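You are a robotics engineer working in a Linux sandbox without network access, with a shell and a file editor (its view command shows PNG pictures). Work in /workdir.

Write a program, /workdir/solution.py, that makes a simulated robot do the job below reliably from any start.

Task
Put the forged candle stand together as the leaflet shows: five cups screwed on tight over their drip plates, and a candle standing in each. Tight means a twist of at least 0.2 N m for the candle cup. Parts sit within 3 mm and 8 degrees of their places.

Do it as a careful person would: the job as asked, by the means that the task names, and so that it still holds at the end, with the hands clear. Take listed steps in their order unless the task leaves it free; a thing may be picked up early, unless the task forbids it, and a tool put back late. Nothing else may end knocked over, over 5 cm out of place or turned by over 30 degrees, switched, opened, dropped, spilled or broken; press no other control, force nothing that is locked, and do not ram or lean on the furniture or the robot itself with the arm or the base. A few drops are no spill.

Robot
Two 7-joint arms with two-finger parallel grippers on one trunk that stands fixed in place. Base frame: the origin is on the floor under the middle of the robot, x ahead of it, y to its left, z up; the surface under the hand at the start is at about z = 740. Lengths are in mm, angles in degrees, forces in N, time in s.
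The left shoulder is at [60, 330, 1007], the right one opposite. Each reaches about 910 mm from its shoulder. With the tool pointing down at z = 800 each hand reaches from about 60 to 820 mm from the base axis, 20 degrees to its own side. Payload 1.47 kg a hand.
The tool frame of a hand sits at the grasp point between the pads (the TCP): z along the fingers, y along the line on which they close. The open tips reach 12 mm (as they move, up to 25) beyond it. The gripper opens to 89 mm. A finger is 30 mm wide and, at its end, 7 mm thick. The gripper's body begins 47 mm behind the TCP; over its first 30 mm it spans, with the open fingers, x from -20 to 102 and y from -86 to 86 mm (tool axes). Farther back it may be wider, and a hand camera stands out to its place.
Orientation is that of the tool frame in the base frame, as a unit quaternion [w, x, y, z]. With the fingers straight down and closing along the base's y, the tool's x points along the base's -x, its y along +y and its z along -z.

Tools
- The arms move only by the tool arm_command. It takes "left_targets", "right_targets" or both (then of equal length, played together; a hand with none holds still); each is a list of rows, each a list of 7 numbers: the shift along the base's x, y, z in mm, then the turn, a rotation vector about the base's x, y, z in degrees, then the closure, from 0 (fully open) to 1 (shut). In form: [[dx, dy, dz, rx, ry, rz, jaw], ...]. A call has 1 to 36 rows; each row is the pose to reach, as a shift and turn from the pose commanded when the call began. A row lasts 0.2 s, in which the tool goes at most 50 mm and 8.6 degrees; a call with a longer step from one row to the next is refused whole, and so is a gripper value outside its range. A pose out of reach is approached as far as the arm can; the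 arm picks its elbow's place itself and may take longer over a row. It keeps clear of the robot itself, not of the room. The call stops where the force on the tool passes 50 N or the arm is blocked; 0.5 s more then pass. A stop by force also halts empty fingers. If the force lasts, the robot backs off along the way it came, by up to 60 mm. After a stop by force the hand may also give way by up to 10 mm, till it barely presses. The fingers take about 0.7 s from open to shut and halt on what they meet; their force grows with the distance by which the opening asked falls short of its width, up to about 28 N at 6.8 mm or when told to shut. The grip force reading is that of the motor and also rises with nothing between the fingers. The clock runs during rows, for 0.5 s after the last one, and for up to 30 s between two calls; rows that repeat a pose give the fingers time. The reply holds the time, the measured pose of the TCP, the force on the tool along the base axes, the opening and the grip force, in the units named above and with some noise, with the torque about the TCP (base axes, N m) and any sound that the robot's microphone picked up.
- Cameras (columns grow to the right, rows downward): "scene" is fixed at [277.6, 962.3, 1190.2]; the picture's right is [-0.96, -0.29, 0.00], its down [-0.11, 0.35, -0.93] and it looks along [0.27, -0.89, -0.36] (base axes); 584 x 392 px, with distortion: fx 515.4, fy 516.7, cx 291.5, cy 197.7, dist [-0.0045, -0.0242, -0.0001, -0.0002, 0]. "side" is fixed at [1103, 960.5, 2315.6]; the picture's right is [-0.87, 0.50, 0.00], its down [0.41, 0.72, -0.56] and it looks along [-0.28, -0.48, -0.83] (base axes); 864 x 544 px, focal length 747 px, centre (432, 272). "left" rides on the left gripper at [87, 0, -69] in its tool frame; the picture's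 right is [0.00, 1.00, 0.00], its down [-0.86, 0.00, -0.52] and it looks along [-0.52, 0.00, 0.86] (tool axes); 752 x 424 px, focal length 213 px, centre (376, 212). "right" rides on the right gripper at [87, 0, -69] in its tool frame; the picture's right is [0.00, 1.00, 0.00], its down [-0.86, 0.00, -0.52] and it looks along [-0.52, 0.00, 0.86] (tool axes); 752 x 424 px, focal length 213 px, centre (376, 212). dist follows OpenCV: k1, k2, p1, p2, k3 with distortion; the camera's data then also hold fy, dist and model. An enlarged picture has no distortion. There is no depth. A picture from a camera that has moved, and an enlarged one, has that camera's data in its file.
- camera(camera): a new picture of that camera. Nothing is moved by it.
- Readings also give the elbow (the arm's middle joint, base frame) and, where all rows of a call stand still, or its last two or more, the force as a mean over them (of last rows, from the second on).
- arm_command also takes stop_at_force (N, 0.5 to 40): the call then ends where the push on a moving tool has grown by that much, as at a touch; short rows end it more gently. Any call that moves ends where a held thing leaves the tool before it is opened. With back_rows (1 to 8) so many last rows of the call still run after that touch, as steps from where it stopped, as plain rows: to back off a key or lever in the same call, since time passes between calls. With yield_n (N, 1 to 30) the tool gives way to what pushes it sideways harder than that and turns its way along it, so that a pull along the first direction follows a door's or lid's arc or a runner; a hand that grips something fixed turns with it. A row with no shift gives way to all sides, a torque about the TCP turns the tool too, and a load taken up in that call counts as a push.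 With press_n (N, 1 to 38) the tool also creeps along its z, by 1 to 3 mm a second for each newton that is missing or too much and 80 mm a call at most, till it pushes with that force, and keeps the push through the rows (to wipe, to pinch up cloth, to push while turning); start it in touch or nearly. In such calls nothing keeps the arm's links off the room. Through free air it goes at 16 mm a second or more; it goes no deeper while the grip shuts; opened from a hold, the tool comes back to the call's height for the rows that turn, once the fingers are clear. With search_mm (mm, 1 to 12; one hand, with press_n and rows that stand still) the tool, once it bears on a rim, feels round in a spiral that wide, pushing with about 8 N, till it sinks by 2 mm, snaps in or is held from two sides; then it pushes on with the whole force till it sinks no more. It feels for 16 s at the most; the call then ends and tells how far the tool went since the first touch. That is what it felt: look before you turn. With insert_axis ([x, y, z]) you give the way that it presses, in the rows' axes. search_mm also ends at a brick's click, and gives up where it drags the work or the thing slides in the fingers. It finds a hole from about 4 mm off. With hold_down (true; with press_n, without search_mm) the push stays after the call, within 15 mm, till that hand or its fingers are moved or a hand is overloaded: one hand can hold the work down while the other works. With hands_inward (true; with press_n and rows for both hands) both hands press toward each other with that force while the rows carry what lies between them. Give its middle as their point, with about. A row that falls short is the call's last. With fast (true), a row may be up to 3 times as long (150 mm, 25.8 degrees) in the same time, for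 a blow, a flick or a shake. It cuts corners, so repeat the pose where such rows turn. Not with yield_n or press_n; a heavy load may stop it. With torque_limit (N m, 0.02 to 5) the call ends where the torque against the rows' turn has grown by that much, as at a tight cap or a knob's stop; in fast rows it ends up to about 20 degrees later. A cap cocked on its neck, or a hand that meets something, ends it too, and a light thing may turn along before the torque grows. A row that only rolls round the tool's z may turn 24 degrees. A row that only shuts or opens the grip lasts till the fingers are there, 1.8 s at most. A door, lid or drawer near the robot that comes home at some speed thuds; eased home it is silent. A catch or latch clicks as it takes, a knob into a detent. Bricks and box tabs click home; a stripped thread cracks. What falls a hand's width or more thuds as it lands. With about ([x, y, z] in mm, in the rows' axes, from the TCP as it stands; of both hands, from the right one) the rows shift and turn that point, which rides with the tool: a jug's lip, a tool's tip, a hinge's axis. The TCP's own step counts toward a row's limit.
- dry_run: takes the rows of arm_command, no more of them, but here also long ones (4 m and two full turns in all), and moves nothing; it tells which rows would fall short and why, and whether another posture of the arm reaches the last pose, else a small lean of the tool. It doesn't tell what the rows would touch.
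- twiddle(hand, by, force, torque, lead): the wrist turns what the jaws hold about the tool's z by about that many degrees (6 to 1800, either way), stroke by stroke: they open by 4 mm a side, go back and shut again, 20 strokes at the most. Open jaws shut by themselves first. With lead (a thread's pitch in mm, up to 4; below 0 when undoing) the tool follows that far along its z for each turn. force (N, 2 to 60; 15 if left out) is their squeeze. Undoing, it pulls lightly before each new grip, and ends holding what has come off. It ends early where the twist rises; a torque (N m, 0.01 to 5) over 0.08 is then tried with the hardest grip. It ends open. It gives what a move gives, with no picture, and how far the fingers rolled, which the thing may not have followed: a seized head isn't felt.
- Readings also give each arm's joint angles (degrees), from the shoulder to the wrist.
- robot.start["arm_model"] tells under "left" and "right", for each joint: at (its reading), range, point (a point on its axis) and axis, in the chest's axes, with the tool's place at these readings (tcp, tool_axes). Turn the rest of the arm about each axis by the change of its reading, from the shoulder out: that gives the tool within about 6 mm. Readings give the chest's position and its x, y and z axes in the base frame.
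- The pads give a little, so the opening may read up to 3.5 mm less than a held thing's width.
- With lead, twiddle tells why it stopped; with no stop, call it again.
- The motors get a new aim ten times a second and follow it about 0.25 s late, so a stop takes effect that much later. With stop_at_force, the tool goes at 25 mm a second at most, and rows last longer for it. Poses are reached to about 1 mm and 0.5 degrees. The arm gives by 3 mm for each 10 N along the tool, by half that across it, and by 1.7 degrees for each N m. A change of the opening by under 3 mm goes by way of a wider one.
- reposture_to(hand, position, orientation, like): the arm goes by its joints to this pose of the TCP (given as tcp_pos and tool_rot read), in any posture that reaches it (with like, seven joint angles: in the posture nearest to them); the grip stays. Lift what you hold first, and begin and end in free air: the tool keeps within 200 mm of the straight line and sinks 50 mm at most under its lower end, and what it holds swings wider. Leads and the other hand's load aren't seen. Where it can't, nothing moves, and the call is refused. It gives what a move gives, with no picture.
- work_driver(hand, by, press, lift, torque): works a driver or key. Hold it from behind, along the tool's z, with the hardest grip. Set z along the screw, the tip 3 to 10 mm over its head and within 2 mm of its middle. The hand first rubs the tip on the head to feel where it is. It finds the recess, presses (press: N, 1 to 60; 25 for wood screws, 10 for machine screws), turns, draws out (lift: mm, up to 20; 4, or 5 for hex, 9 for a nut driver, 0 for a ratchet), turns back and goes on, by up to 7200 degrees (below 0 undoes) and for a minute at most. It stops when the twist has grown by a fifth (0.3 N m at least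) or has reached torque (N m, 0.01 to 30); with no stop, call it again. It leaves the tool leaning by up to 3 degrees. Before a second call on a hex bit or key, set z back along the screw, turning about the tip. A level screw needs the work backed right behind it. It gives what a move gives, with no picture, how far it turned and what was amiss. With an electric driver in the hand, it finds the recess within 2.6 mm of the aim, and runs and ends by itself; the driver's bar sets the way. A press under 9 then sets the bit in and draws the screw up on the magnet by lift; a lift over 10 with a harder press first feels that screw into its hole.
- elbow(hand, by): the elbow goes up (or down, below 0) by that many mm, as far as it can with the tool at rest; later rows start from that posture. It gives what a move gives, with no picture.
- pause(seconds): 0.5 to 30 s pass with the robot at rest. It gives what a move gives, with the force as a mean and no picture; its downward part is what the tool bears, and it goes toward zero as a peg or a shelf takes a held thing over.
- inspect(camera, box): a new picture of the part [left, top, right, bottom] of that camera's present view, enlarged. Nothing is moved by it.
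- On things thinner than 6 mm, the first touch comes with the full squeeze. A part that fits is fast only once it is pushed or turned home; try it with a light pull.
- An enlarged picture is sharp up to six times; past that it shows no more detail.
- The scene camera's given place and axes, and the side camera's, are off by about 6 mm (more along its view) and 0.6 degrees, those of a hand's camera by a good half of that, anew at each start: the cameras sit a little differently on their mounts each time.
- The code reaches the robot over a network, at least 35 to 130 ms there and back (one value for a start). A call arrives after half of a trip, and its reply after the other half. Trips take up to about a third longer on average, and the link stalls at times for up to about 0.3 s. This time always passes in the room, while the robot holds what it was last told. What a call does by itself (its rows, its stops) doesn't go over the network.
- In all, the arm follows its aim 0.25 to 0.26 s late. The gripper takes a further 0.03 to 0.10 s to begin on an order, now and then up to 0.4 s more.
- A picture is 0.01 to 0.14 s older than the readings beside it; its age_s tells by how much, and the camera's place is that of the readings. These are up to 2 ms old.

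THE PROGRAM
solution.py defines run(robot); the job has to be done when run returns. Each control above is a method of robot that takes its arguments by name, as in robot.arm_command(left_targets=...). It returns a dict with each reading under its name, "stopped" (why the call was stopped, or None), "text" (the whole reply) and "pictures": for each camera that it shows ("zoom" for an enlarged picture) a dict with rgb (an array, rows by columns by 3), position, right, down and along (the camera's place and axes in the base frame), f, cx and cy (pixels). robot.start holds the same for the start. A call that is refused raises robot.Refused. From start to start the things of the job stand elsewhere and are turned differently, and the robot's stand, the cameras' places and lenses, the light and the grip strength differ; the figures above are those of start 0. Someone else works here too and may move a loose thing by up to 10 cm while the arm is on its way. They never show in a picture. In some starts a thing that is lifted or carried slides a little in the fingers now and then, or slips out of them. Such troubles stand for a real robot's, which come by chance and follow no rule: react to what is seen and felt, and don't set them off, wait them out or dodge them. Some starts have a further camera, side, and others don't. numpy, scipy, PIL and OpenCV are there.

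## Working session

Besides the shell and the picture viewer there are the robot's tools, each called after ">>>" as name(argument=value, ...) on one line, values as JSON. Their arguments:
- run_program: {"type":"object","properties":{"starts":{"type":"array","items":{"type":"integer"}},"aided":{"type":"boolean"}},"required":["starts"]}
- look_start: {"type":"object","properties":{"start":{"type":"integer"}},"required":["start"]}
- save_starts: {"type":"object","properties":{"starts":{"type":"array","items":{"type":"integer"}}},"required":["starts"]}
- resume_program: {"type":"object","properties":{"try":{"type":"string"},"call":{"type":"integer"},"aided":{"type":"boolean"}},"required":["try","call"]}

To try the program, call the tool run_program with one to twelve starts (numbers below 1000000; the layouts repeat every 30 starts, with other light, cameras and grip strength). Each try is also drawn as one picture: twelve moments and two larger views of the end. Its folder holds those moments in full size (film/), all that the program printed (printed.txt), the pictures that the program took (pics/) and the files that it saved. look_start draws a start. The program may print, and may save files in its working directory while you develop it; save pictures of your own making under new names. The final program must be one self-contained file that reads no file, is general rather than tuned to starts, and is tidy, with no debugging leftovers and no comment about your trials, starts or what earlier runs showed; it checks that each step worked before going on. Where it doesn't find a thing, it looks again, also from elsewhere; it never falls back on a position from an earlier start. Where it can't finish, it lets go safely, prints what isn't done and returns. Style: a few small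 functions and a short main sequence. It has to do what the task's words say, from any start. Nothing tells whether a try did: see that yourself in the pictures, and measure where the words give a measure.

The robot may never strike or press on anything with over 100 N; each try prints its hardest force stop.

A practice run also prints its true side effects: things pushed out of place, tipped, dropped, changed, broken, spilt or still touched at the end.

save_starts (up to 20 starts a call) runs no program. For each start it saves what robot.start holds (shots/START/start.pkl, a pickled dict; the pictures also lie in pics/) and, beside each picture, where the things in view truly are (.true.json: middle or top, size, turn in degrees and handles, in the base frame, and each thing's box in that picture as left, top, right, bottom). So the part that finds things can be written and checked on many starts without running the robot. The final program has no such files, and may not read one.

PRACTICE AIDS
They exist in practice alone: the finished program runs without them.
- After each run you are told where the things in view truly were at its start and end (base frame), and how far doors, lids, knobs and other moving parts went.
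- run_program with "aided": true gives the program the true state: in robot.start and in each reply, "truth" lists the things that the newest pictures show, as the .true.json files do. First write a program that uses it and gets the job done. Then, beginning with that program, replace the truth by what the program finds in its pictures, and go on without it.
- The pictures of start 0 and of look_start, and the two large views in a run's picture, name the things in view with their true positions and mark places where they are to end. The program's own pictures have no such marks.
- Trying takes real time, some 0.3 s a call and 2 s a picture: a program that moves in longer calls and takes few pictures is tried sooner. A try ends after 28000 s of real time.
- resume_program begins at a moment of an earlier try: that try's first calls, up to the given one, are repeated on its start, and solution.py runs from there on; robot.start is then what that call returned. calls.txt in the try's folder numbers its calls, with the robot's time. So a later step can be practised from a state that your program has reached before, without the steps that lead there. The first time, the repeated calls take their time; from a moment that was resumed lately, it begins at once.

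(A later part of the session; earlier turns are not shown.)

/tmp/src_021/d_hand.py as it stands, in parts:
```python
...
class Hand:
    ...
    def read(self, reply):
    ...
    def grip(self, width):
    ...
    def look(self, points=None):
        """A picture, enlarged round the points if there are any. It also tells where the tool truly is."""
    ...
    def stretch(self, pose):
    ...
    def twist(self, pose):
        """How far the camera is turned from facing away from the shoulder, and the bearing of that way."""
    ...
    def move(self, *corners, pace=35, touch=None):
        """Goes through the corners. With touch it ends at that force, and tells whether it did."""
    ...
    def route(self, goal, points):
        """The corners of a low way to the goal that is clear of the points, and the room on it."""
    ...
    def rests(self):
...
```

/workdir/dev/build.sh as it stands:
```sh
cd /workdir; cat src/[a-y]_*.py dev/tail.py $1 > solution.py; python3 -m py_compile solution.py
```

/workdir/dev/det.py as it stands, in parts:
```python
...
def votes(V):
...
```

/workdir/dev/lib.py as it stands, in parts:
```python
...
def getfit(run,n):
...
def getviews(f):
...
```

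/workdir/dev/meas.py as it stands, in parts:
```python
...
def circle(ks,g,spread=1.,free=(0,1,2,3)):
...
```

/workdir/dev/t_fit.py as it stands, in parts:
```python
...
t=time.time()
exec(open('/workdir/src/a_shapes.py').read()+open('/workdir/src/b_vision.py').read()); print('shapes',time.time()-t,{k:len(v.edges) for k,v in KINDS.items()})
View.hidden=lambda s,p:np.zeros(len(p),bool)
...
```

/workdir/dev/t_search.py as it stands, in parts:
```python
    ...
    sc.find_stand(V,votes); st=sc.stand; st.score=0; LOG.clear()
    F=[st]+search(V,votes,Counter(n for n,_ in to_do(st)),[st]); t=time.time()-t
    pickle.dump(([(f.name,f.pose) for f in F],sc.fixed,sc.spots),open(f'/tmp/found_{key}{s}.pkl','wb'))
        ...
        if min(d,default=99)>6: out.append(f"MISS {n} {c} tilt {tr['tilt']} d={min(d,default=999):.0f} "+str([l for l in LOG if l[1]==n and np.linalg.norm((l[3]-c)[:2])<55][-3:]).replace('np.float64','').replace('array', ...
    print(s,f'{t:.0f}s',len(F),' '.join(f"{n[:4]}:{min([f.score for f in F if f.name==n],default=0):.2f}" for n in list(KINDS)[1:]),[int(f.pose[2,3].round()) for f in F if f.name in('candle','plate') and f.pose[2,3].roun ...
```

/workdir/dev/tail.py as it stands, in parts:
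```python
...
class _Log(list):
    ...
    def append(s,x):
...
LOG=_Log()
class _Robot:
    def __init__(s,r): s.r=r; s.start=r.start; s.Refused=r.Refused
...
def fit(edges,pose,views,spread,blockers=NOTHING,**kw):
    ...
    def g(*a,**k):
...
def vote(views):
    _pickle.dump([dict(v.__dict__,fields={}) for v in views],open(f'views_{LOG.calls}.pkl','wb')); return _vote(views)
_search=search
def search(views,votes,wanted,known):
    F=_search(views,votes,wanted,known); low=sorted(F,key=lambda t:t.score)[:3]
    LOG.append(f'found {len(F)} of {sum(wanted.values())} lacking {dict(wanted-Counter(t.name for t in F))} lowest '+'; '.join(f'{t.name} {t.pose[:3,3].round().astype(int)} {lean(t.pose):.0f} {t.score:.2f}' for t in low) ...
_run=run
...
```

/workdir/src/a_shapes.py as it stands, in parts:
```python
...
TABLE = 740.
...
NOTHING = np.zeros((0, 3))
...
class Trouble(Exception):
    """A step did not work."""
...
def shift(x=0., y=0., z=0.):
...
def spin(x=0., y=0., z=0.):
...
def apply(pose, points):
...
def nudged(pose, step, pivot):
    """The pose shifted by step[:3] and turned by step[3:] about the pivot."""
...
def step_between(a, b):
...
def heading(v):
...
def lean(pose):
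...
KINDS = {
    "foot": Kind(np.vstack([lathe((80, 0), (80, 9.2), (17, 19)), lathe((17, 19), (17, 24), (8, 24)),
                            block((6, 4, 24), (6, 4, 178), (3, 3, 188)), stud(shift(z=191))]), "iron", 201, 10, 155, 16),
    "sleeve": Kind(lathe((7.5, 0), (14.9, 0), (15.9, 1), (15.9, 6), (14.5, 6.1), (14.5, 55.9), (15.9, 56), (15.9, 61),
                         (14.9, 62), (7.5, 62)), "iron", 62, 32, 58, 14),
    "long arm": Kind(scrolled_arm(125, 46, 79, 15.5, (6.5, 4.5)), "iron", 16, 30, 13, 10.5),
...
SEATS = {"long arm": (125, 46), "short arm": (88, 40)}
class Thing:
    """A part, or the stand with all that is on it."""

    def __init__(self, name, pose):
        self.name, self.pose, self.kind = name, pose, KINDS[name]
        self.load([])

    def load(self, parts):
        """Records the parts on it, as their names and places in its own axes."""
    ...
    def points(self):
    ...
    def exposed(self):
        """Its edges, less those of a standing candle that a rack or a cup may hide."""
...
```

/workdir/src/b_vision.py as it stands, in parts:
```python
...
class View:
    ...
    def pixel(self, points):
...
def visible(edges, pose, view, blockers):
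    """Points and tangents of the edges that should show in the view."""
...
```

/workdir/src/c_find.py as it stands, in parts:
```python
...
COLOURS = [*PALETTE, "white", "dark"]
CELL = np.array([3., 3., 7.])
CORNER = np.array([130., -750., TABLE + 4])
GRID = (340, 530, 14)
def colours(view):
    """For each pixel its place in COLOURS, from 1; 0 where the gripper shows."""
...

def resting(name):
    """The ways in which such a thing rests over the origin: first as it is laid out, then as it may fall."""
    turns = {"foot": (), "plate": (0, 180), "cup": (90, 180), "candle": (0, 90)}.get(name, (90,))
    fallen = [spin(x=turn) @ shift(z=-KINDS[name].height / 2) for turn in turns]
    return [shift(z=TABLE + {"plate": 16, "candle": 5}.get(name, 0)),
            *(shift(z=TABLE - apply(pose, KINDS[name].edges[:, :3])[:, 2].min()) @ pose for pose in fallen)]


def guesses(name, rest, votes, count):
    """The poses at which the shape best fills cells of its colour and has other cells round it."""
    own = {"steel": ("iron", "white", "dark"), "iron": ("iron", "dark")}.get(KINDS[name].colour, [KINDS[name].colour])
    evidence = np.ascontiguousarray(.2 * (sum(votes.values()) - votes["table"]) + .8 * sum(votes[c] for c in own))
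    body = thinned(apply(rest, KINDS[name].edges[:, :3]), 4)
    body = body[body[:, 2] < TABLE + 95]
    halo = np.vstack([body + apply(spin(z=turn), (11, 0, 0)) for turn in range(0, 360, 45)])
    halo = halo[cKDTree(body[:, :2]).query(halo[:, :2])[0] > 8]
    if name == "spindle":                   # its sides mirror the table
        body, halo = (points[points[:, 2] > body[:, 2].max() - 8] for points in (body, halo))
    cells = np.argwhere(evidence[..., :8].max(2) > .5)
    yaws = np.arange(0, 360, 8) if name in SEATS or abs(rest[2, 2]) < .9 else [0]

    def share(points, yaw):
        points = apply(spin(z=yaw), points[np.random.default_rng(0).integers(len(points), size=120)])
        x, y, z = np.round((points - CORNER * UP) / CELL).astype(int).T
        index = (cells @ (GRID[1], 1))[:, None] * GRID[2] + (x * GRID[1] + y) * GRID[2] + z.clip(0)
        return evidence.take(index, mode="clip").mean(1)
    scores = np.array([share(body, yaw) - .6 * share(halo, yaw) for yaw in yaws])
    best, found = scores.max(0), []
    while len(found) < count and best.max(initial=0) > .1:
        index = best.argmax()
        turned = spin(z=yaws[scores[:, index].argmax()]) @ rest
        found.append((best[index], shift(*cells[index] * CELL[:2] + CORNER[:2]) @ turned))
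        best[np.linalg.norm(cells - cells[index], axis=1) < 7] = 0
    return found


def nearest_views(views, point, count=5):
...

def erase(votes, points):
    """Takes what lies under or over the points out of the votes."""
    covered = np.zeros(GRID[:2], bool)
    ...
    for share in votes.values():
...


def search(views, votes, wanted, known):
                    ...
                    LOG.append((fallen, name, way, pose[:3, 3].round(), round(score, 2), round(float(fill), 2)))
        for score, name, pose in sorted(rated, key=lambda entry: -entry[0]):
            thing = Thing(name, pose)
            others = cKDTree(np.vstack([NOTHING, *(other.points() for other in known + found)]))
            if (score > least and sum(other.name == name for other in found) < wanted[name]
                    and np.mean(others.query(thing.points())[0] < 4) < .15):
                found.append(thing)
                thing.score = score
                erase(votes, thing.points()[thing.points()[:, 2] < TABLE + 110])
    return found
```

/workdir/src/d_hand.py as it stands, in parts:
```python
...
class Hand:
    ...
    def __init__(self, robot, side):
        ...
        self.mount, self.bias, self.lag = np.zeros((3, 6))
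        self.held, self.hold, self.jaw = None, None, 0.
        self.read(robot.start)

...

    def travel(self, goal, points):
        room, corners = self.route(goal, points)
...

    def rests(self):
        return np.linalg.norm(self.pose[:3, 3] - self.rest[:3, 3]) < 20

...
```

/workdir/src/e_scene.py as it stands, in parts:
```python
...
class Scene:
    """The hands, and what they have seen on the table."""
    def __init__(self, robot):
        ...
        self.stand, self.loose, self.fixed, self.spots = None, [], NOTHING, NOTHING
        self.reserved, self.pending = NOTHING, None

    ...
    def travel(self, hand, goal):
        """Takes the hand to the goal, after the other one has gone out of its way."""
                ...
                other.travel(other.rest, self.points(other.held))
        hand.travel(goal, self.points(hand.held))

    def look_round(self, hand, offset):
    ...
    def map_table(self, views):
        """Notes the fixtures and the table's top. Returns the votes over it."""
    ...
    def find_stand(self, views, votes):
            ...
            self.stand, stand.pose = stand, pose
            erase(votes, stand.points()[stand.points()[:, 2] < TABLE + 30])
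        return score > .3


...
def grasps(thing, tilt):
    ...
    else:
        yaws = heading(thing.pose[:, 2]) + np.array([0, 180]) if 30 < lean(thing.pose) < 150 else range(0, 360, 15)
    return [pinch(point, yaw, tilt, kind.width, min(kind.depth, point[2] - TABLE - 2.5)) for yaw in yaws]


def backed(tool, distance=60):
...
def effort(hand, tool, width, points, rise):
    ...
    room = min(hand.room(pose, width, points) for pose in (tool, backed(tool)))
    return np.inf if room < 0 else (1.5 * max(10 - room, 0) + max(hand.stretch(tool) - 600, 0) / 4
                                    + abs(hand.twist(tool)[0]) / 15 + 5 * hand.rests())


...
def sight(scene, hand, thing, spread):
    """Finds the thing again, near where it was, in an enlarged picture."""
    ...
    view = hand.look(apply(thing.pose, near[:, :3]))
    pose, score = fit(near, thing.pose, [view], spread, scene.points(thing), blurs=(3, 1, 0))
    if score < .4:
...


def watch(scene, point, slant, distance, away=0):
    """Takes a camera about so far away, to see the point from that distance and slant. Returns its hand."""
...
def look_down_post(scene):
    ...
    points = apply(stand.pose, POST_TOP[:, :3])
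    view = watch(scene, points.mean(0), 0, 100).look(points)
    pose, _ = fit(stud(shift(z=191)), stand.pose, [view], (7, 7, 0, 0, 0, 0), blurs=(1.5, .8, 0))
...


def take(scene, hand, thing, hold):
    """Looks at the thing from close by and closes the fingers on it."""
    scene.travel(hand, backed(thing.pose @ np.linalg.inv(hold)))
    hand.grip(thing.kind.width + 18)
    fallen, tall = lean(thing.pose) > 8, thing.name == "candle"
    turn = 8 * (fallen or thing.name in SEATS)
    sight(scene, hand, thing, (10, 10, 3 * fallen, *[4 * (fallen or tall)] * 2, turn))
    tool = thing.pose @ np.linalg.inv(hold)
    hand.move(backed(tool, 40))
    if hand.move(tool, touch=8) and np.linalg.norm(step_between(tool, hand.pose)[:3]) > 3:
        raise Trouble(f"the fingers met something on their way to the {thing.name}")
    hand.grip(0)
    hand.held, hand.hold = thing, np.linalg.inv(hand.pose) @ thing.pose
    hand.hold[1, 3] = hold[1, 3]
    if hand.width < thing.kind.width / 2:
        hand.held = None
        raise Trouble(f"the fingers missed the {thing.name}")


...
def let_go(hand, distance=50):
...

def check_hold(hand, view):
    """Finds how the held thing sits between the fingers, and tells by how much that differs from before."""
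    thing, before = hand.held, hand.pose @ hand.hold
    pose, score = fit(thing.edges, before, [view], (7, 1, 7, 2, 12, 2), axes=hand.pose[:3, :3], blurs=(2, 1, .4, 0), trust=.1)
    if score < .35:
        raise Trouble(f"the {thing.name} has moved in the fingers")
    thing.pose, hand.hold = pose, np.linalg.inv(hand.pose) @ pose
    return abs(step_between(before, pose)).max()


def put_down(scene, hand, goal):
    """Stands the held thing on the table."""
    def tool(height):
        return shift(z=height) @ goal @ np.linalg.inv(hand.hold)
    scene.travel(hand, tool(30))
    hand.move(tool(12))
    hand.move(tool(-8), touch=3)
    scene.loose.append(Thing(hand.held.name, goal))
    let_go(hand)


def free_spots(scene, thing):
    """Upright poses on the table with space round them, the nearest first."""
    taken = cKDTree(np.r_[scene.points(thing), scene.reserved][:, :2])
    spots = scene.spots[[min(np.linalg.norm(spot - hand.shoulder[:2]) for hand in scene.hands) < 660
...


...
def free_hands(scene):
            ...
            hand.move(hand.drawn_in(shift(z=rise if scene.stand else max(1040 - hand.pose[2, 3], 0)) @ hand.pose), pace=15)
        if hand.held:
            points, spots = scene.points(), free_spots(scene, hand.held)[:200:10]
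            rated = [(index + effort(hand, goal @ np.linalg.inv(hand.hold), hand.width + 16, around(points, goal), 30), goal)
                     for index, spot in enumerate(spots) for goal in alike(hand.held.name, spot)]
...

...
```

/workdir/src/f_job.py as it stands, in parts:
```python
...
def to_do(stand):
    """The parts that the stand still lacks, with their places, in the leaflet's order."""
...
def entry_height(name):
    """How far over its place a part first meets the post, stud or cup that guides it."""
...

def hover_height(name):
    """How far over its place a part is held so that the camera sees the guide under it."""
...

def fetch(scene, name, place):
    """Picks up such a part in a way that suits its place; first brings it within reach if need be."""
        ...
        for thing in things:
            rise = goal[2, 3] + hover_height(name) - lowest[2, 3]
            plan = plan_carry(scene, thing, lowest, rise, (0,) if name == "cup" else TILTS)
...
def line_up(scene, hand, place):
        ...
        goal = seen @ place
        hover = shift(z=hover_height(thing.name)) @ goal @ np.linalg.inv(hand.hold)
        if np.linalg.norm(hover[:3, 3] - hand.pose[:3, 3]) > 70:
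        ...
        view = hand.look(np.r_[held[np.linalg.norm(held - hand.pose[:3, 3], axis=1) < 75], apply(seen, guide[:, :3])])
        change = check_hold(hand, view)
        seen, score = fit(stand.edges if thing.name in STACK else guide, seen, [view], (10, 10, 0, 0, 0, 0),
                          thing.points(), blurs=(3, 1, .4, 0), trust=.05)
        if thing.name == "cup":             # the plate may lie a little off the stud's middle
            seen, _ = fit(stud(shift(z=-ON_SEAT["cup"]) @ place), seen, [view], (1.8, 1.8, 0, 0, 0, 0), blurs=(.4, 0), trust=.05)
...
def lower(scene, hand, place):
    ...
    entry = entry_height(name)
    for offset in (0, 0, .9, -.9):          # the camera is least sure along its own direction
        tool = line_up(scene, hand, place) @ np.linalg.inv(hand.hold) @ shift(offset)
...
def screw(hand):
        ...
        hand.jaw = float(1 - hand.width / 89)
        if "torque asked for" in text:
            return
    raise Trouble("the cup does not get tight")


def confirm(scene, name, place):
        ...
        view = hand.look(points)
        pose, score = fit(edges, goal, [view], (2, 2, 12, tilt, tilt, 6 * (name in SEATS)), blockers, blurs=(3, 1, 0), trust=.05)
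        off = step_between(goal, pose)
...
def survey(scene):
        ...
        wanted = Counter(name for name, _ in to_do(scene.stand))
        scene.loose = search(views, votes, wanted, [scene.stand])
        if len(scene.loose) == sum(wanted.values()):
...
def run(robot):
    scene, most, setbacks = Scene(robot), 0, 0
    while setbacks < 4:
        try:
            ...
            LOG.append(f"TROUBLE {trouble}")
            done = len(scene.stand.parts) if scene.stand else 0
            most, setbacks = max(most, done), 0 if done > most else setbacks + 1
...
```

```bash
cd /workdir && python3 - <<'E'
def edit(f,*pairs):
    s=open(f).read()
    for a,b in pairs:
        if isinstance(a,tuple):
            i=s.index(a[0]); j=s.index(a[1],i); s=s[:i]+b+s[j:]
        else:
            assert a in s,(f,a); s=s.replace(a,b)
    open(f,'w').write(s)
open('dev/ed.py','w').write('''def edit(f,*pairs):
    f='/workdir/'+f; s=open(f).read()
    for a,b in pairs:
        if isinstance(a,tuple):
            i=s.index(a[0]); j=s.index(a[1],i) if a[1] else len(s); s=s[:i]+b+s[j:]
        else:
            assert a in s,(f,a); s=s.replace(a,b)
    open(f,'w').write(s)
''')
edit('src/a_shapes.py',
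('''    def __init__(self, name, pose):
        self.name, self.pose, self.kind = name, pose, KINDS[name]
''','''    def __init__(self, name, pose, fallen=False):
        self.name, self.pose, self.kind, self.fallen = name, pose, KINDS[name], fallen
'''))
edit('src/c_find.py',
(('def resting(name):','def guesses'),'''def turned_over(name, turn):
    """The pose of such a thing on the table over the origin, turned so far about its x axis."""
    pose = spin(x=turn) @ shift(z=-KINDS[name].height / 2)
    return shift(z=TABLE - apply(pose, KINDS[name].edges[:, :3])[:, 2].min()) @ pose


def resting(name):
    """The ways in which such a thing rests over the origin: first as it is laid out, then as it may fall."""
    turns = {"plate": (0, 180), "cup": (0, 90, 180)}.get(name, (0, 90))
    return [shift(z=TABLE + {"plate": 16, "candle": 5}.get(name, 0)), *(shift(z=5) @ turned_over(name, turn) for turn in turns)]


'''),
(('def erase(votes, points):','def search'),'''def erase(votes, points, colours):
    """Takes what lies under or over the points out of the votes for these colours."""
    covered = np.zeros(GRID[:2], bool)
    covered[tuple(np.round((points - CORNER) / CELL).astype(int)[:, :2].clip(0, np.array(GRID[:2]) - 1).T)] = True
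    covered = ndimage.binary_dilation(ndimage.binary_fill_holes(ndimage.binary_dilation(covered, iterations=2)))
    for colour in colours:
        votes[colour][covered] = 0


'''),
(('def search(','        for score, name, pose in sorted'),'''def search(views, votes, wanted, known, upset):
    """The wanted things, by name and number, as far as the views show them beside the known ones."""
    found = []
    for least in (.9, .6):
        rated = []
        for name, number in wanted.items():
            missing = number - sum(thing.name == name for thing in found)
            for way, rest in enumerate(resting(name)[:None if upset else 1] * (missing > 0)):
                spread = (9, 9, 8, 25, 25, 15) if way else (7, 7, 0, 0, 0, 10 * (name in SEATS))
                for fill, pose in guesses(name, rest, votes, missing + 6):
                    pose, score = fit(Thing(name, pose).exposed(), pose, nearest_views(views, pose[:3, 3]), spread,
                                      blurs=(3, 1.5, 0) if way else (2, 0), size=50, trust=.04 * (way > 0))
                    rated.append((score + fill / 2 - .05 * (way > 0), Thing(name, pose, way > 0)))
                    LOG.append((least, name, way, pose[:3, 3].round(), round(lean(pose)), round(score, 2), round(float(fill), 2)))
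'''),
('''        for score, name, pose in sorted(rated, key=lambda entry: -entry[0]):
            thing = Thing(name, pose)
''','''        for score, thing in sorted(rated, key=first, reverse=True):
'''),
("sum(other.name == name for other in found) < wanted[name]\n","sum(other.name == thing.name for other in found) < wanted[thing.name]\n"),
("erase(votes, thing.points()[thing.points()[:, 2] < TABLE + 110])","erase(votes, thing.points(), COLOURS)"))
edit('src/d_hand.py',
("self.held, self.hold, self.jaw = None, None, 0.\n","self.held, self.hold, self.jaw, self.mishaps = None, None, 0., []\n"),
(('    def travel(self, goal, points):','    def rests'),'''    def travel(self, goal, points, gently=False):
        room, corners = self.route(goal, points)
        if room < -18:
            raise Trouble(f"no clear way for the {self.side} hand")
        if self.move(*corners, touch=6 * gently):
            raise Trouble(f"the {self.side} hand met something on its way")

'''))
edit('src/e_scene.py',
("self.reserved, self.pending = NOTHING, None","self.reserved, self.pending, self.upset = NOTHING, None, False"),
('''        hand.travel(goal, self.points(hand.held))
''','''        near_post = self.stand and not self.stand.parts and np.linalg.norm((goal - self.stand.pose)[:2, 3]) < 220
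        hand.travel(goal, self.points(hand.held), bool(near_post and goal[2, 3] < TABLE + 235))
'''),
("erase(votes, stand.points()[stand.points()[:, 2] < TABLE + 30])",'erase(votes, stand.points()[stand.points()[:, 2] < TABLE + 30], ("iron", "dark", "white"))'),
("if 30 < lean(thing.pose) < 150 else","if 8 < lean(thing.pose) < 172 else"),
('''    return np.inf if room < 0 else (1.5 * max(10 - room, 0) + max(hand.stretch(tool) - 600, 0) / 4
                                    + abs(hand.twist(tool)[0]) / 15 + 5 * hand.rests())''','''    mishaps = sum(np.linalg.norm(step_between(pose, tool) * (1, 1, 1, 3, 3, 3)) < 100 for pose in hand.mishaps)
    return np.inf if room < 0 else (1.5 * max(10 - room, 0) + max(hand.stretch(tool) - 600, 0) / 4
                                    + abs(hand.twist(tool)[0]) / 15 + 5 * hand.rests() + 15 * mishaps)'''),
("spread, scene.points(thing), blurs=(3, 1, 0))","spread, scene.points(thing), blurs=(3, 1, 0), trust=.03)"),
("view = watch(scene, points.mean(0), 0, 100).look(points)","view = watch(scene, points.mean(0), 0, 135).look(points)"),
(('def take(scene','    hand.move(backed(tool, 40))'),'''def take(scene, hand, thing, hold):
    """Looks at the thing from close by and closes the fingers on it."""
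    tool = thing.pose @ np.linalg.inv(hold)
    scene.travel(hand, backed(tool))
    hand.grip(thing.kind.width + 18)
    tilt = 3 * (thing.name == "candle")
    sight(scene, hand, thing, (10, 10, 6, 12, 12, 12) if thing.fallen else (10, 10, 0, tilt, tilt, 8 * (thing.name in SEATS)))
    tool = nudged(tool, step_between(tool, thing.pose @ np.linalg.inv(hold)) * (1, 1, 1, 0, 0, 1), tool[:3, 3])
'''),
('''    hand.grip(0)
    hand.held, hand.hold = thing, np.linalg.inv(hand.pose) @ thing.pose
    hand.hold[1, 3] = hold[1, 3]
    if hand.width < thing.kind.width / 2:
        hand.held = None
        raise Trouble(f"the fingers missed the {thing.name}")
''','''    hand.grip(0)
    if hand.width < thing.kind.width / 2:
        raise Trouble(f"the fingers missed the {thing.name}")
    hand.held, hand.hold = thing, spin(y=step_between(hold, np.linalg.inv(hand.pose) @ thing.pose)[4]) @ hold
'''),
(('def check_hold','def free_spots'),'''def check_hold(hand, view):
    """Finds how the held thing sits between the fingers, and tells by how much that differs from before."""
    thing, before = hand.held, hand.pose @ hand.hold
    for spread, blurs in (((7, 1, 7, 3, 12, 2), (2, 1, .4, 0)), ((16, 2, 16, 25, 40, 12), (5, 3, 2, 1, 0))):
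        pose, score = fit(thing.edges, before, [view], spread, axes=hand.pose[:3, :3], blurs=blurs, trust=.1 / spread[1])
        if score > .45:
            thing.pose, hand.hold = pose, np.linalg.inv(hand.pose) @ pose
            return abs(step_between(before, pose)).max()
    return np.inf


def put_down(scene, hand, goal):
    """Sets the held thing on the table."""
    def tool(height):
        return shift(z=height) @ goal @ np.linalg.inv(hand.hold)
    scene.travel(hand, tool(30))
    check_hold(hand, hand.look(hand.held.points()))
    hand.move(tool(30), tool(12))
    hand.move(tool(-8), touch=3)
    scene.loose.append(Thing(hand.held.name, goal))
    let_go(hand)


'''),
('''        if hand.held:
            points, spots''','''        if hand.held:
            check_hold(hand, hand.look(hand.held.points()))
            points, spots'''))
edit('src/f_job.py',
(('def hover_height','def fetch'),''),
("hover_height(name) - lowest[2, 3]","entry_height(name) + 25 - lowest[2, 3]"),
("hover = shift(z=hover_height(thing.name)) @ goal @ np.linalg.inv(hand.hold)","hover = backed(shift(z=entry) @ goal @ np.linalg.inv(hand.hold), max(28, .8 * thing.kind.width))"),
('''        change = check_hold(hand, view)
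''','''        change = check_hold(hand, view)
        if change > 15:
            raise Trouble(f"the {thing.name} has moved in the fingers")
'''),
("for offset in (0, 0, .9, -.9):          #","for offset in (0, 0, 0, .7, -.7, 0):    #"),
('''        if "torque asked for" in text:
            return
''','''        if "torque asked for" in text:
            return
        if "no room" in text:
            break
'''),
("(2, 2, 12, tilt, tilt, 6 * (name in SEATS))","(5, 5, 12, tilt, tilt, 6 * (name in SEATS))"),
("search(views, votes, wanted, [scene.stand])","search(views, votes, wanted, [scene.stand], scene.upset or offset > 0)"),
("while setbacks < 4:","while setbacks < 6:"),
('''            done = len(''','''            scene.upset = True
            for hand in scene.hands:
                hand.mishaps.append(hand.pose)
            done = len('''))
edit('dev/tail.py',("def search(views,votes,wanted,known):\n    F=_search(views,votes,wanted,known); low=sorted(F,key=lambda t:t.score)[:3]","def search(views,votes,wanted,known,upset):\n    F=_search(views,votes,wanted,known,upset); low=sorted(F,key=lambda t:t.score-t.fallen)[:max(2,sum(t.fallen for t in F))]"),
("{lean(t.pose):.0f} {t.score:.2f}'","{lean(t.pose):.0f} {t.score:.2f}'+'*'*t.fallen"),
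("    _pickle.dump([dict(v.__dict__,fields={}) for v in views],open(f'views_{LOG.calls}.pkl','wb'));","    _pickle.dump([dict(v.__dict__,fields={},truth=getattr(LOG,'truth',None)) for v in views],open(f'views_{LOG.calls}.pkl','wb'));"))
edit('dev/t_search.py',("[st]); t=time","[st],len(os.environ.get('U',''))); t=time"),("if f.name in('candle','plate') and f.pose[2,3].round() not in (745,756)]","if f.fallen]"))
E
cat > dev/t_views.py <<'E'
exec(open('/workdir/dev/lib.py').read())
def redo(run,c,draw_=False):
    V=getviews(f'/workdir/runs/{run}/views_{c}.pkl')
    f=sorted((g for g in glob.glob(f'/workdir/runs/{run}/state_*.pkl') if int(g.split('_')[-1][:-4])<c),key=lambda f:int(f.split('_')[-1][:-4]))[-1]
    d=pickle.load(open(f,'rb')); sc=Scene.__new__(Scene); sc.stand=Thing('foot',d['stand'][0]); sc.stand.load(d['stand'][1]); sc.reserved=d['reserved']
    t=time.time(); votes=sc.map_table(V); sc.find_stand(V,votes); want=Counter(n for n,_ in to_do(sc.stand)); LOG.clear()
    sc.loose=F=search(V,votes,want,[sc.stand],True)
    print(run,c,f'{time.time()-t:.0f}s lacking',dict(want-Counter(t.name for t in F)),'low %.2f'%min(t.score for t in F),[f'{t.name} {apply(t.pose,(0,0,t.kind.height/2)).round().astype(int)} l{lean(t.pose):.0f} h{heading(t.pose[:,2]):.0f} {t.score:.2f}' for t in F if t.fallen])
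    return sc,V
if __name__=='__main__':
    for a in sys.argv[1:]: redo(*a.split(':')[:1],int(a.split(':')[1]))
E
ls runs/025_start[135]/views* | tr '\n' ' '; (python3 dev/t_views.py 025_start1:175 025_start1:219 025_start3:271 025_start3:331 >/tmp/a.txt 2>&1 & python3 dev/t_views.py 025_start5:166 024_start0:592 024_start0:740 > /tmp/b.txt 2>&1; wait); tail -n4 /tmp/a.txt /tmp/b.txt | cut -c1-400
```

```text
runs/025_start1/views_176.pkl runs/025_start1/views_220.pkl runs/025_start1/views_258.pkl runs/025_start1/views_296.pkl runs/025_start1/views_35.pkl runs/025_start3/views_272.pkl runs/025_start3/views_332.pkl runs/025_start3/views_35.pkl runs/025_start3/views_428.pkl runs/025_start5/views_167.pkl runs/025_start5/views_35.pkl runs/025_start5/views_69.pkl ==> /tmp/a.txt <==
  File "/workdir/dev/t_views.py", line 3, in redo
    V=getviews(f'/workdir/runs/{run}/views_{c}.pkl')
  File "<string>", line 27, in getviews
FileNotFoundError: [Errno 2] No such file or directory: '/workdir/runs/025_start1/views_175.pkl'

==> /tmp/b.txt <==
  File "/workdir/dev/t_views.py", line 3, in redo
    V=getviews(f'/workdir/runs/{run}/views_{c}.pkl')
  File "<string>", line 27, in getviews
FileNotFoundError: [Errno 2] No such file or directory: '/workdir/runs/025_start5/views_166.pkl'
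```

```bash
cd /workdir && (python3 dev/t_views.py 025_start1:176 025_start1:220 025_start3:272 025_start3:332 >/tmp/a.txt 2>&1 & python3 dev/t_views.py 025_start5:167 024_start0:592 024_start0:740 025_start5:35 > /tmp/b.txt 2>&1; wait); tail -qn4 /tmp/a.txt /tmp/b.txt | cut -c1-400
```

```text
025_start1 176 40s lacking {} low 0.79 ['collar [635 318 755] l19 h-165 1.06']
025_start1 220 44s lacking {} low 0.68 ['collar [636 318 755] l20 h-169 1.04', 'candle [396 378 793] l14 h50 0.68']
025_start3 272 33s lacking {} low 0.87 ['plate [ 753 -142  756] l14 h-108 1.25', 'candle [426 224 792] l2 h-69 1.02', 'candle [399 446 792] l2 h147 0.87']
025_start3 332 33s lacking {} low 0.87 ['plate [611 139 743] l1 h51 1.53', 'candle [419 280 792] l0 h-69 0.96', 'candle [426 225 792] l3 h-84 0.95']
  File "/workdir/dev/t_views.py", line 5, in redo
    d=pickle.load(open(f,'rb')); sc=Scene.__new__(Scene); sc.stand=Thing('foot',d['stand'][0]); sc.stand.load(d['stand'][1]); sc.reserved=d['reserved']
                                                                                ~~~~~~~~~~^^^
TypeError: 'NoneType' object is not subscriptable
```

```bash
cd /workdir && cat > /tmp/c9.py <<'E'
exec(open('/workdir/dev/lib.py').read())
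print([t for t in getfit('025_start1',20)[-1] if 'collar' in t['name']])
V=getviews('/workdir/runs/025_start1/views_176.pkl'); sc=Scene.__new__(Scene); votes=sc.map_table(V)
F=search(V,votes,Counter(collar=1),[],True)
for l in LOG:
    if np.linalg.norm(l[3][:2]-(636,319))<40: print(l)
E=KINDS['collar'].edges; N=nearest_views(V,np.array([636,319,750.]))
R=[]
for yaw in range(0,360,30):
  for t in (60,90):
    p,s=fit(E,shift(636,319,757)@spin(z=yaw)@spin(x=t)@shift(z=-13),N,(5,5,4,15,15,15),blurs=(2,0)); R.append((s,p))
s,p=max(R,key=first); print(s,lean(p),heading(p[:,2]),apply(p,(0,0,13)))
ims=[]
for q in (F[0].pose,p):
  for v in N:
    m=v.pixel(apply(p,(0,0,13))).astype(int); lo=np.clip(m-25,0,None); k=6
    b=cv2.resize((255*(v.rgb/255.)**.7).astype('u1')[lo[1]:lo[1]+50,lo[0]:lo[0]+50],(300,300),interpolation=cv2.INTER_CUBIC)
    for u in v.pixel(visible(E,q,v,NOTHING)[0]): cv2.circle(b,tuple((((u-lo+.5)*k-.5)*8).round().astype(int).tolist()),8,(0,255,0),-1,cv2.LINE_AA,3)
    ims.append(b)
cv2.imwrite('/tmp/m.png',np.vstack([np.hstack(ims[:5]),np.hstack(ims[5:])])[...,::-1])
E
python3 /tmp/c9.py
```

```text
[{'name': 'brass collar', 'centre': [636.0, 319.0, 756.0], 'size': [33.0, 33.0, 26.0], 'yaw': 26.0, 'tilt': 101, 'foot_top_z': [738.0, 775.0]}]
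(0.9, 'collar', 0, array([635., 317., 740.]), 0, np.float64(0.71), 0.64)
(0.9, 'collar', 1, array([640., 319., 743.]), 19, np.float64(0.83), 0.56)
(0.9, 'collar', 2, array([648., 320., 757.]), 90, np.float64(0.58), 0.61)
1.0050817063044766 79.36628109812322 116.35850054156934 [635.32 318.49 756.07]
```

View /tmp/m.png

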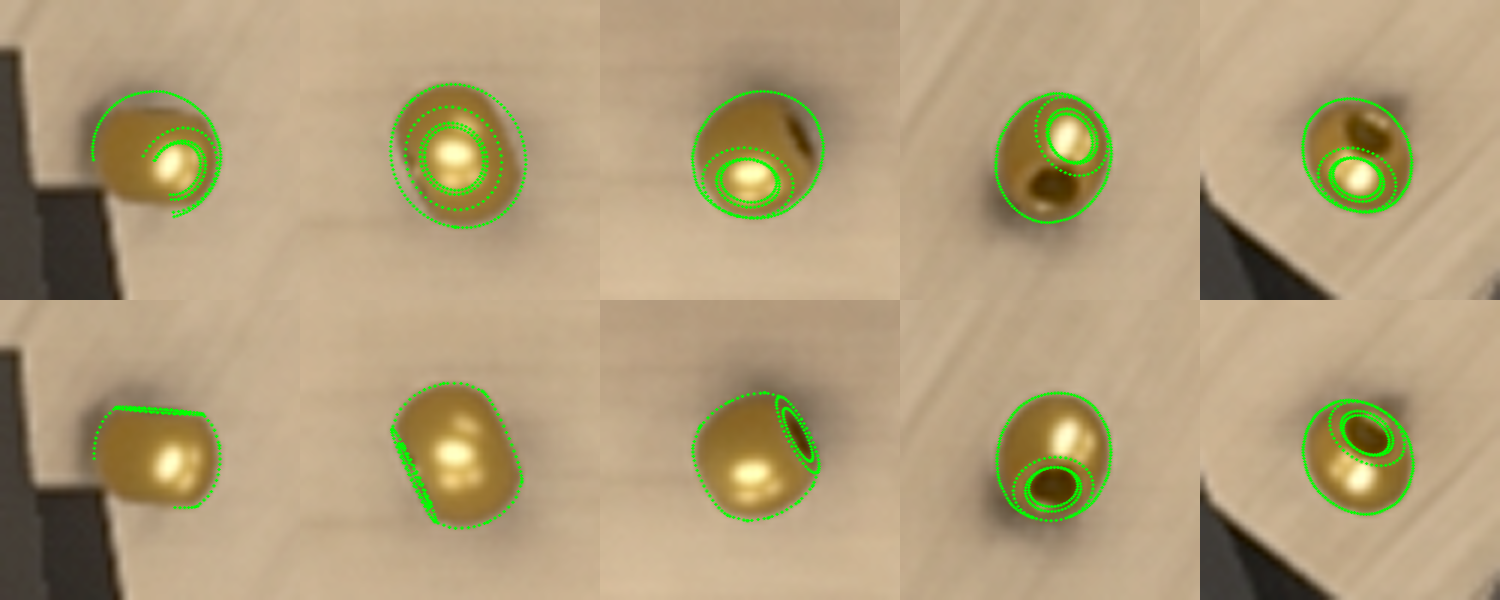

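```bash
cd /workdir && wc -l src/*.py && cat dev/build.sh && cat src/a_shapes.py
```

```text
  197 src/a_shapes.py
  123 src/b_vision.py
  183 src/c_find.py
  175 src/d_hand.py
  362 src/e_scene.py
  221 src/f_job.py
 1261 total
cd /workdir; cat src/[a-y]_*.py dev/tail.py $1 > solution.py; python3 -m py_compile solution.py
"""Puts the forged candle stand together: foot, stack, drip plates, cups and candles.

Lengths are in mm and angles in degrees. A pose is a 4 x 4 matrix in the base frame.
"""
from collections import Counter, namedtuple
from functools import lru_cache
from operator import itemgetter

import cv2
import numpy as np
from scipy import ndimage
from scipy.spatial import cKDTree
from scipy.spatial.transform import Rotation

TABLE = 740.
UP = np.array([0., 0., 1.])
NOTHING = np.zeros((0, 3))
first = itemgetter(0)


class Trouble(Exception):
    """A step did not work."""


# ---------------------------------------------------------------- poses

def shift(x=0., y=0., z=0.):
    pose = np.eye(4)
    pose[:3, 3] = x, y, z
    return pose


def spin(x=0., y=0., z=0.):
    pose = np.eye(4)
    pose[:3, :3] = cv2.Rodrigues(np.radians([x, y, z]))[0]
    return pose


def apply(pose, points):
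    return np.asarray(points) @ pose[:3, :3].T + pose[:3, 3]


def nudged(pose, step, pivot):
    """The pose shifted by step[:3] and turned by step[3:] about the pivot."""
    return shift(*(pivot + step[:3])) @ spin(*step[3:]) @ shift(*-pivot) @ pose


def step_between(a, b):
    turn = Rotation.from_matrix(b[:3, :3] @ a[:3, :3].T).as_rotvec(degrees=True)
    return np.r_[b[:3, 3] - a[:3, 3], turn]


def unit(v):
    return v / (np.linalg.norm(v, axis=-1, keepdims=True) + 1e-9)


def heading(v):
    return np.degrees(np.arctan2(v[1], v[0]))


def wrap(angle, period=360):
    return (angle + period / 2) % period - period / 2


def aim(point, yaw, tilt=0):
    """A tool pose: fingers down and camera toward the yaw, then the fingers tilted that way."""
    return shift(*point) @ spin(z=yaw) @ spin(y=-tilt) @ spin(x=180)


def lean(pose):
    return np.degrees(np.arccos(np.clip(pose[2, 2], -1, 1)))


# ---------------------------------------------------------------- the parts

def mesh(grid, spacing=2):
    """Samples on the edges of a tube of rings: point, tangent, both face normals, kind of edge.

    The kind is 1 for a sharp edge, 0 for one that shows only as an outline, -1 for a hollow one.
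    """
    after = np.roll(grid, -1, 1)
    normal = unit(np.cross(after[:-1] - grid[1:], after[1:] - grid[:-1]))
    padded = np.concatenate([0 * normal[:1], normal, 0 * normal[:1]])
    a, b, one, other = (np.vstack([t.reshape(-1, 3) for t in pair]) for pair in (
        (grid, grid[:-1]), (after, grid[1:]), (padded[:-1], normal), (padded[1:], np.roll(normal, 1, 1))))
    kind = np.where(np.sum(np.cross(one, other) * (b - a), 1) > 1e-6, -1, np.sum(one * other, 1) < .85)
    count = (np.linalg.norm(b - a, axis=1) / spacing + 1).astype(int)
    part = np.concatenate([(np.arange(n) + .5) / n for n in count])[:, None]
    a, b, one, other, kind = (np.repeat(t, count, 0) for t in (a, b, one, other, kind))
    return np.c_[a + part * (b - a), unit(b - a), one, other, kind]


def lathe(*profile, at=np.eye(4), sides=48):
    """A round body from (radius, height) pairs."""
    angle = np.linspace(0, 2 * np.pi, sides, endpoint=False)
    return mesh(np.array([apply(at, np.c_[r * np.cos(angle), r * np.sin(angle), z + 0 * angle]) for r, z in profile]))


def block(*profile, spacing=2):
    """A square-edged body from (half length, half width, height) triples."""
    return mesh(np.array([[(x, y, z), (-x, y, z), (-x, -y, z), (x, -y, z)] for x, y, z in profile], float), spacing)


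def stud(at):
    return lathe((3, 0), (3, 8.7), (2.1, 10), at=at)


def scrolled_arm(span, rise, scroll_at, scroll, hole):
    parts = [block((*hole, 0), (15, 15, 0), (15, 15, 16), (11, 11, 16), (hole[0] + 1.2, hole[1] + 1.2, 16), (*hole, 14.8))]
    bend, section = rise - 7, ((8, 3), (4, 3), (0, 3), (-4, 3), (-8, 3), (-8, -3), (8, -3))
    arc = [(15, 3, 0)] + [(span - bend + bend * np.sin(a), 3 + bend - bend * np.cos(a), a)
                          for a in np.linspace(0, np.pi / 2, 7)]
    for side in (spin(), spin(z=180)):
        parts += [mesh(np.array([apply(side, [(x - t * np.sin(a), y, z + t * np.cos(a))
                                              for y, t in section]) for x, z, a in arc])),
                  lathe((scroll - 2.5, -6), (scroll, -6), (scroll, 6), (scroll - 2.5, 6),
                        at=side @ shift(scroll_at, 0, 7 + scroll) @ spin(x=90)),
                  lathe((12, -4), (12, 0), (3, 0), at=side @ shift(span, 0, rise)),
                  stud(side @ shift(span, 0, rise))]
    return np.vstack(parts)


# A part is gripped at grip over its base, where it has that width; the fingertips may go depth lower.
Kind = namedtuple("Kind", "edges colour height width grip depth")
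KINDS = {
    "foot": Kind(np.vstack([lathe((80, 0), (80, 9.2), (17, 19)), lathe((17, 19), (17, 24), (8, 24)),
                            block((6, 4, 24), (6, 4, 178), (3, 3, 188)), stud(shift(z=191))]), "iron", 201, 10, 155, 16),
    "sleeve": Kind(lathe((7.5, 0), (14.9, 0), (15.9, 1), (15.9, 6), (14.5, 6.1), (14.5, 55.9), (15.9, 56), (15.9, 61),
                         (14.9, 62), (7.5, 62)), "iron", 62, 32, 58, 14),
    "long arm": Kind(scrolled_arm(125, 46, 79, 15.5, (6.5, 4.5)), "iron", 16, 30, 13, 10.5),
    "collar": Kind(lathe((8.7, 0), (12.5, 0), (15.7, 3.5), (17.6, 8.5), (18, 13), (17.6, 17.5), (15.7, 22.5),
                         (12.5, 26), (8.7, 26), (7.7, 25)), "brass", 26, 36, 13, 10),
    "short arm": Kind(scrolled_arm(88, 40, 51, 12, (4.5, 6.5)), "iron", 16, 30, 13, 10.5),
    "spindle": Kind(lathe((8.7, 0), (13.7, 0), (13.7, 5), (11, 6), (9.8, 17), (12, 23), (9.8, 29), (11, 40), (13.7, 41),
                          (13.7, 46), (8.7, 46), (7.7, 45)), "steel", 46, 27, 43, 13),
    "plate": Kind(lathe((3.4, 0), (10, 0), (19, 2.6), (26.5, 6.6), (26.5, 8), (19, 4.1), (10, 1.5), (3.4, 1.5)),
                  "copper", 8, 53, 7.3, 11),
    "cup": Kind(lathe((3, 0), (11, 0), (11, 6), (13.6, 12), (13.6, 31), (15, 33), (15, 34), (12.25, 34), (11.05, 32.8)),
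                "iron", 34, 29, 29, 15),
    "candle": Kind(lathe((9.8, 0), (10.6, 1.5), (10.6, 80), (8.2, 86), (.8, 93), (.8, 100), sides=24), "wax", 92, 21, 60, 18),
}
POST_TOP = block((6, 4, 178), (3, 3, 188), spacing=.3)
STACK = {"sleeve": 24, "long arm": 86, "collar": 102, "short arm": 128, "spindle": 144}
SEATS = {"long arm": (125, 46), "short arm": (88, 40)}


class Thing:
    """A part, or the stand with all that is on it."""

    def __init__(self, name, pose, fallen=False):
        self.name, self.pose, self.kind, self.fallen = name, pose, KINDS[name], fallen
        self.load([])

    def load(self, parts):
        """Records the parts on it, as their names and places in its own axes."""
        self.parts, self.edges, self.outline = parts, self.kind.edges, OUTLINES[self.name]
        for name, place in parts:
            edges = KINDS[name].edges.copy()
            edges[:, :12] = (edges[:, :12].reshape(-1, 3) @ place[:3, :3].T).reshape(-1, 12)
            edges[:, :3] += place[:3, 3]
            self.edges, self.outline = np.r_[self.edges, edges], np.r_[self.outline, apply(place, OUTLINES[name])]

    def points(self):
        return apply(self.pose, self.outline)

    def exposed(self):
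        """Its edges, less those of a standing candle that a rack or a cup may hide."""
        return self.edges[self.edges[:, 2] > 20] if self.name == "candle" and lean(self.pose) < 30 else self.edges

    def places(self, name):
        return [place for other, place in self.parts if other == name]

    def has(self, name, place):
        return any(np.linalg.norm((other - place)[:2, 3]) < 30 for other in self.places(name))


def thinned(points, spacing):
    return points[np.unique(np.round(points / spacing), axis=0, return_index=True)[1]]


OUTLINES = {name: thinned(kind.edges[:, :3], 4.5) for name, kind in KINDS.items()}


def fingertip(width):
    """How far the fingers reach beyond the TCP at this opening."""
    return np.sqrt(55 ** 2 - (35.5 - .491 * (89 - width)) ** 2) - 30


@lru_cache(None)
def gripper(width):
    """Boxes (low corner, high corner) round the fingers, their links, the body and the camera, in tool axes."""
    half, tip = width / 2, fingertip(width)
    side = np.array([[(-15.5, half, tip - 14), (15.5, half + 9, tip)], [(-15.5, half, -35), (15.5, half + 18, tip - 14)],
                     [(-18, half, -80), (18, 52 + .38 * width, -35)]])
    return np.r_[side, np.sort(side * (1, -1, 1), 1),
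                 [[(-20, -52, -80), (33, 52, -47)], [(-57, -52, -140), (38, 52, -80)], [(-48, -48, -290), (48, 48, -140)],
                  [(70, -15, -100), (110, 15, -62)], [(36, -15, -125), (95, 15, -90)]]]
```

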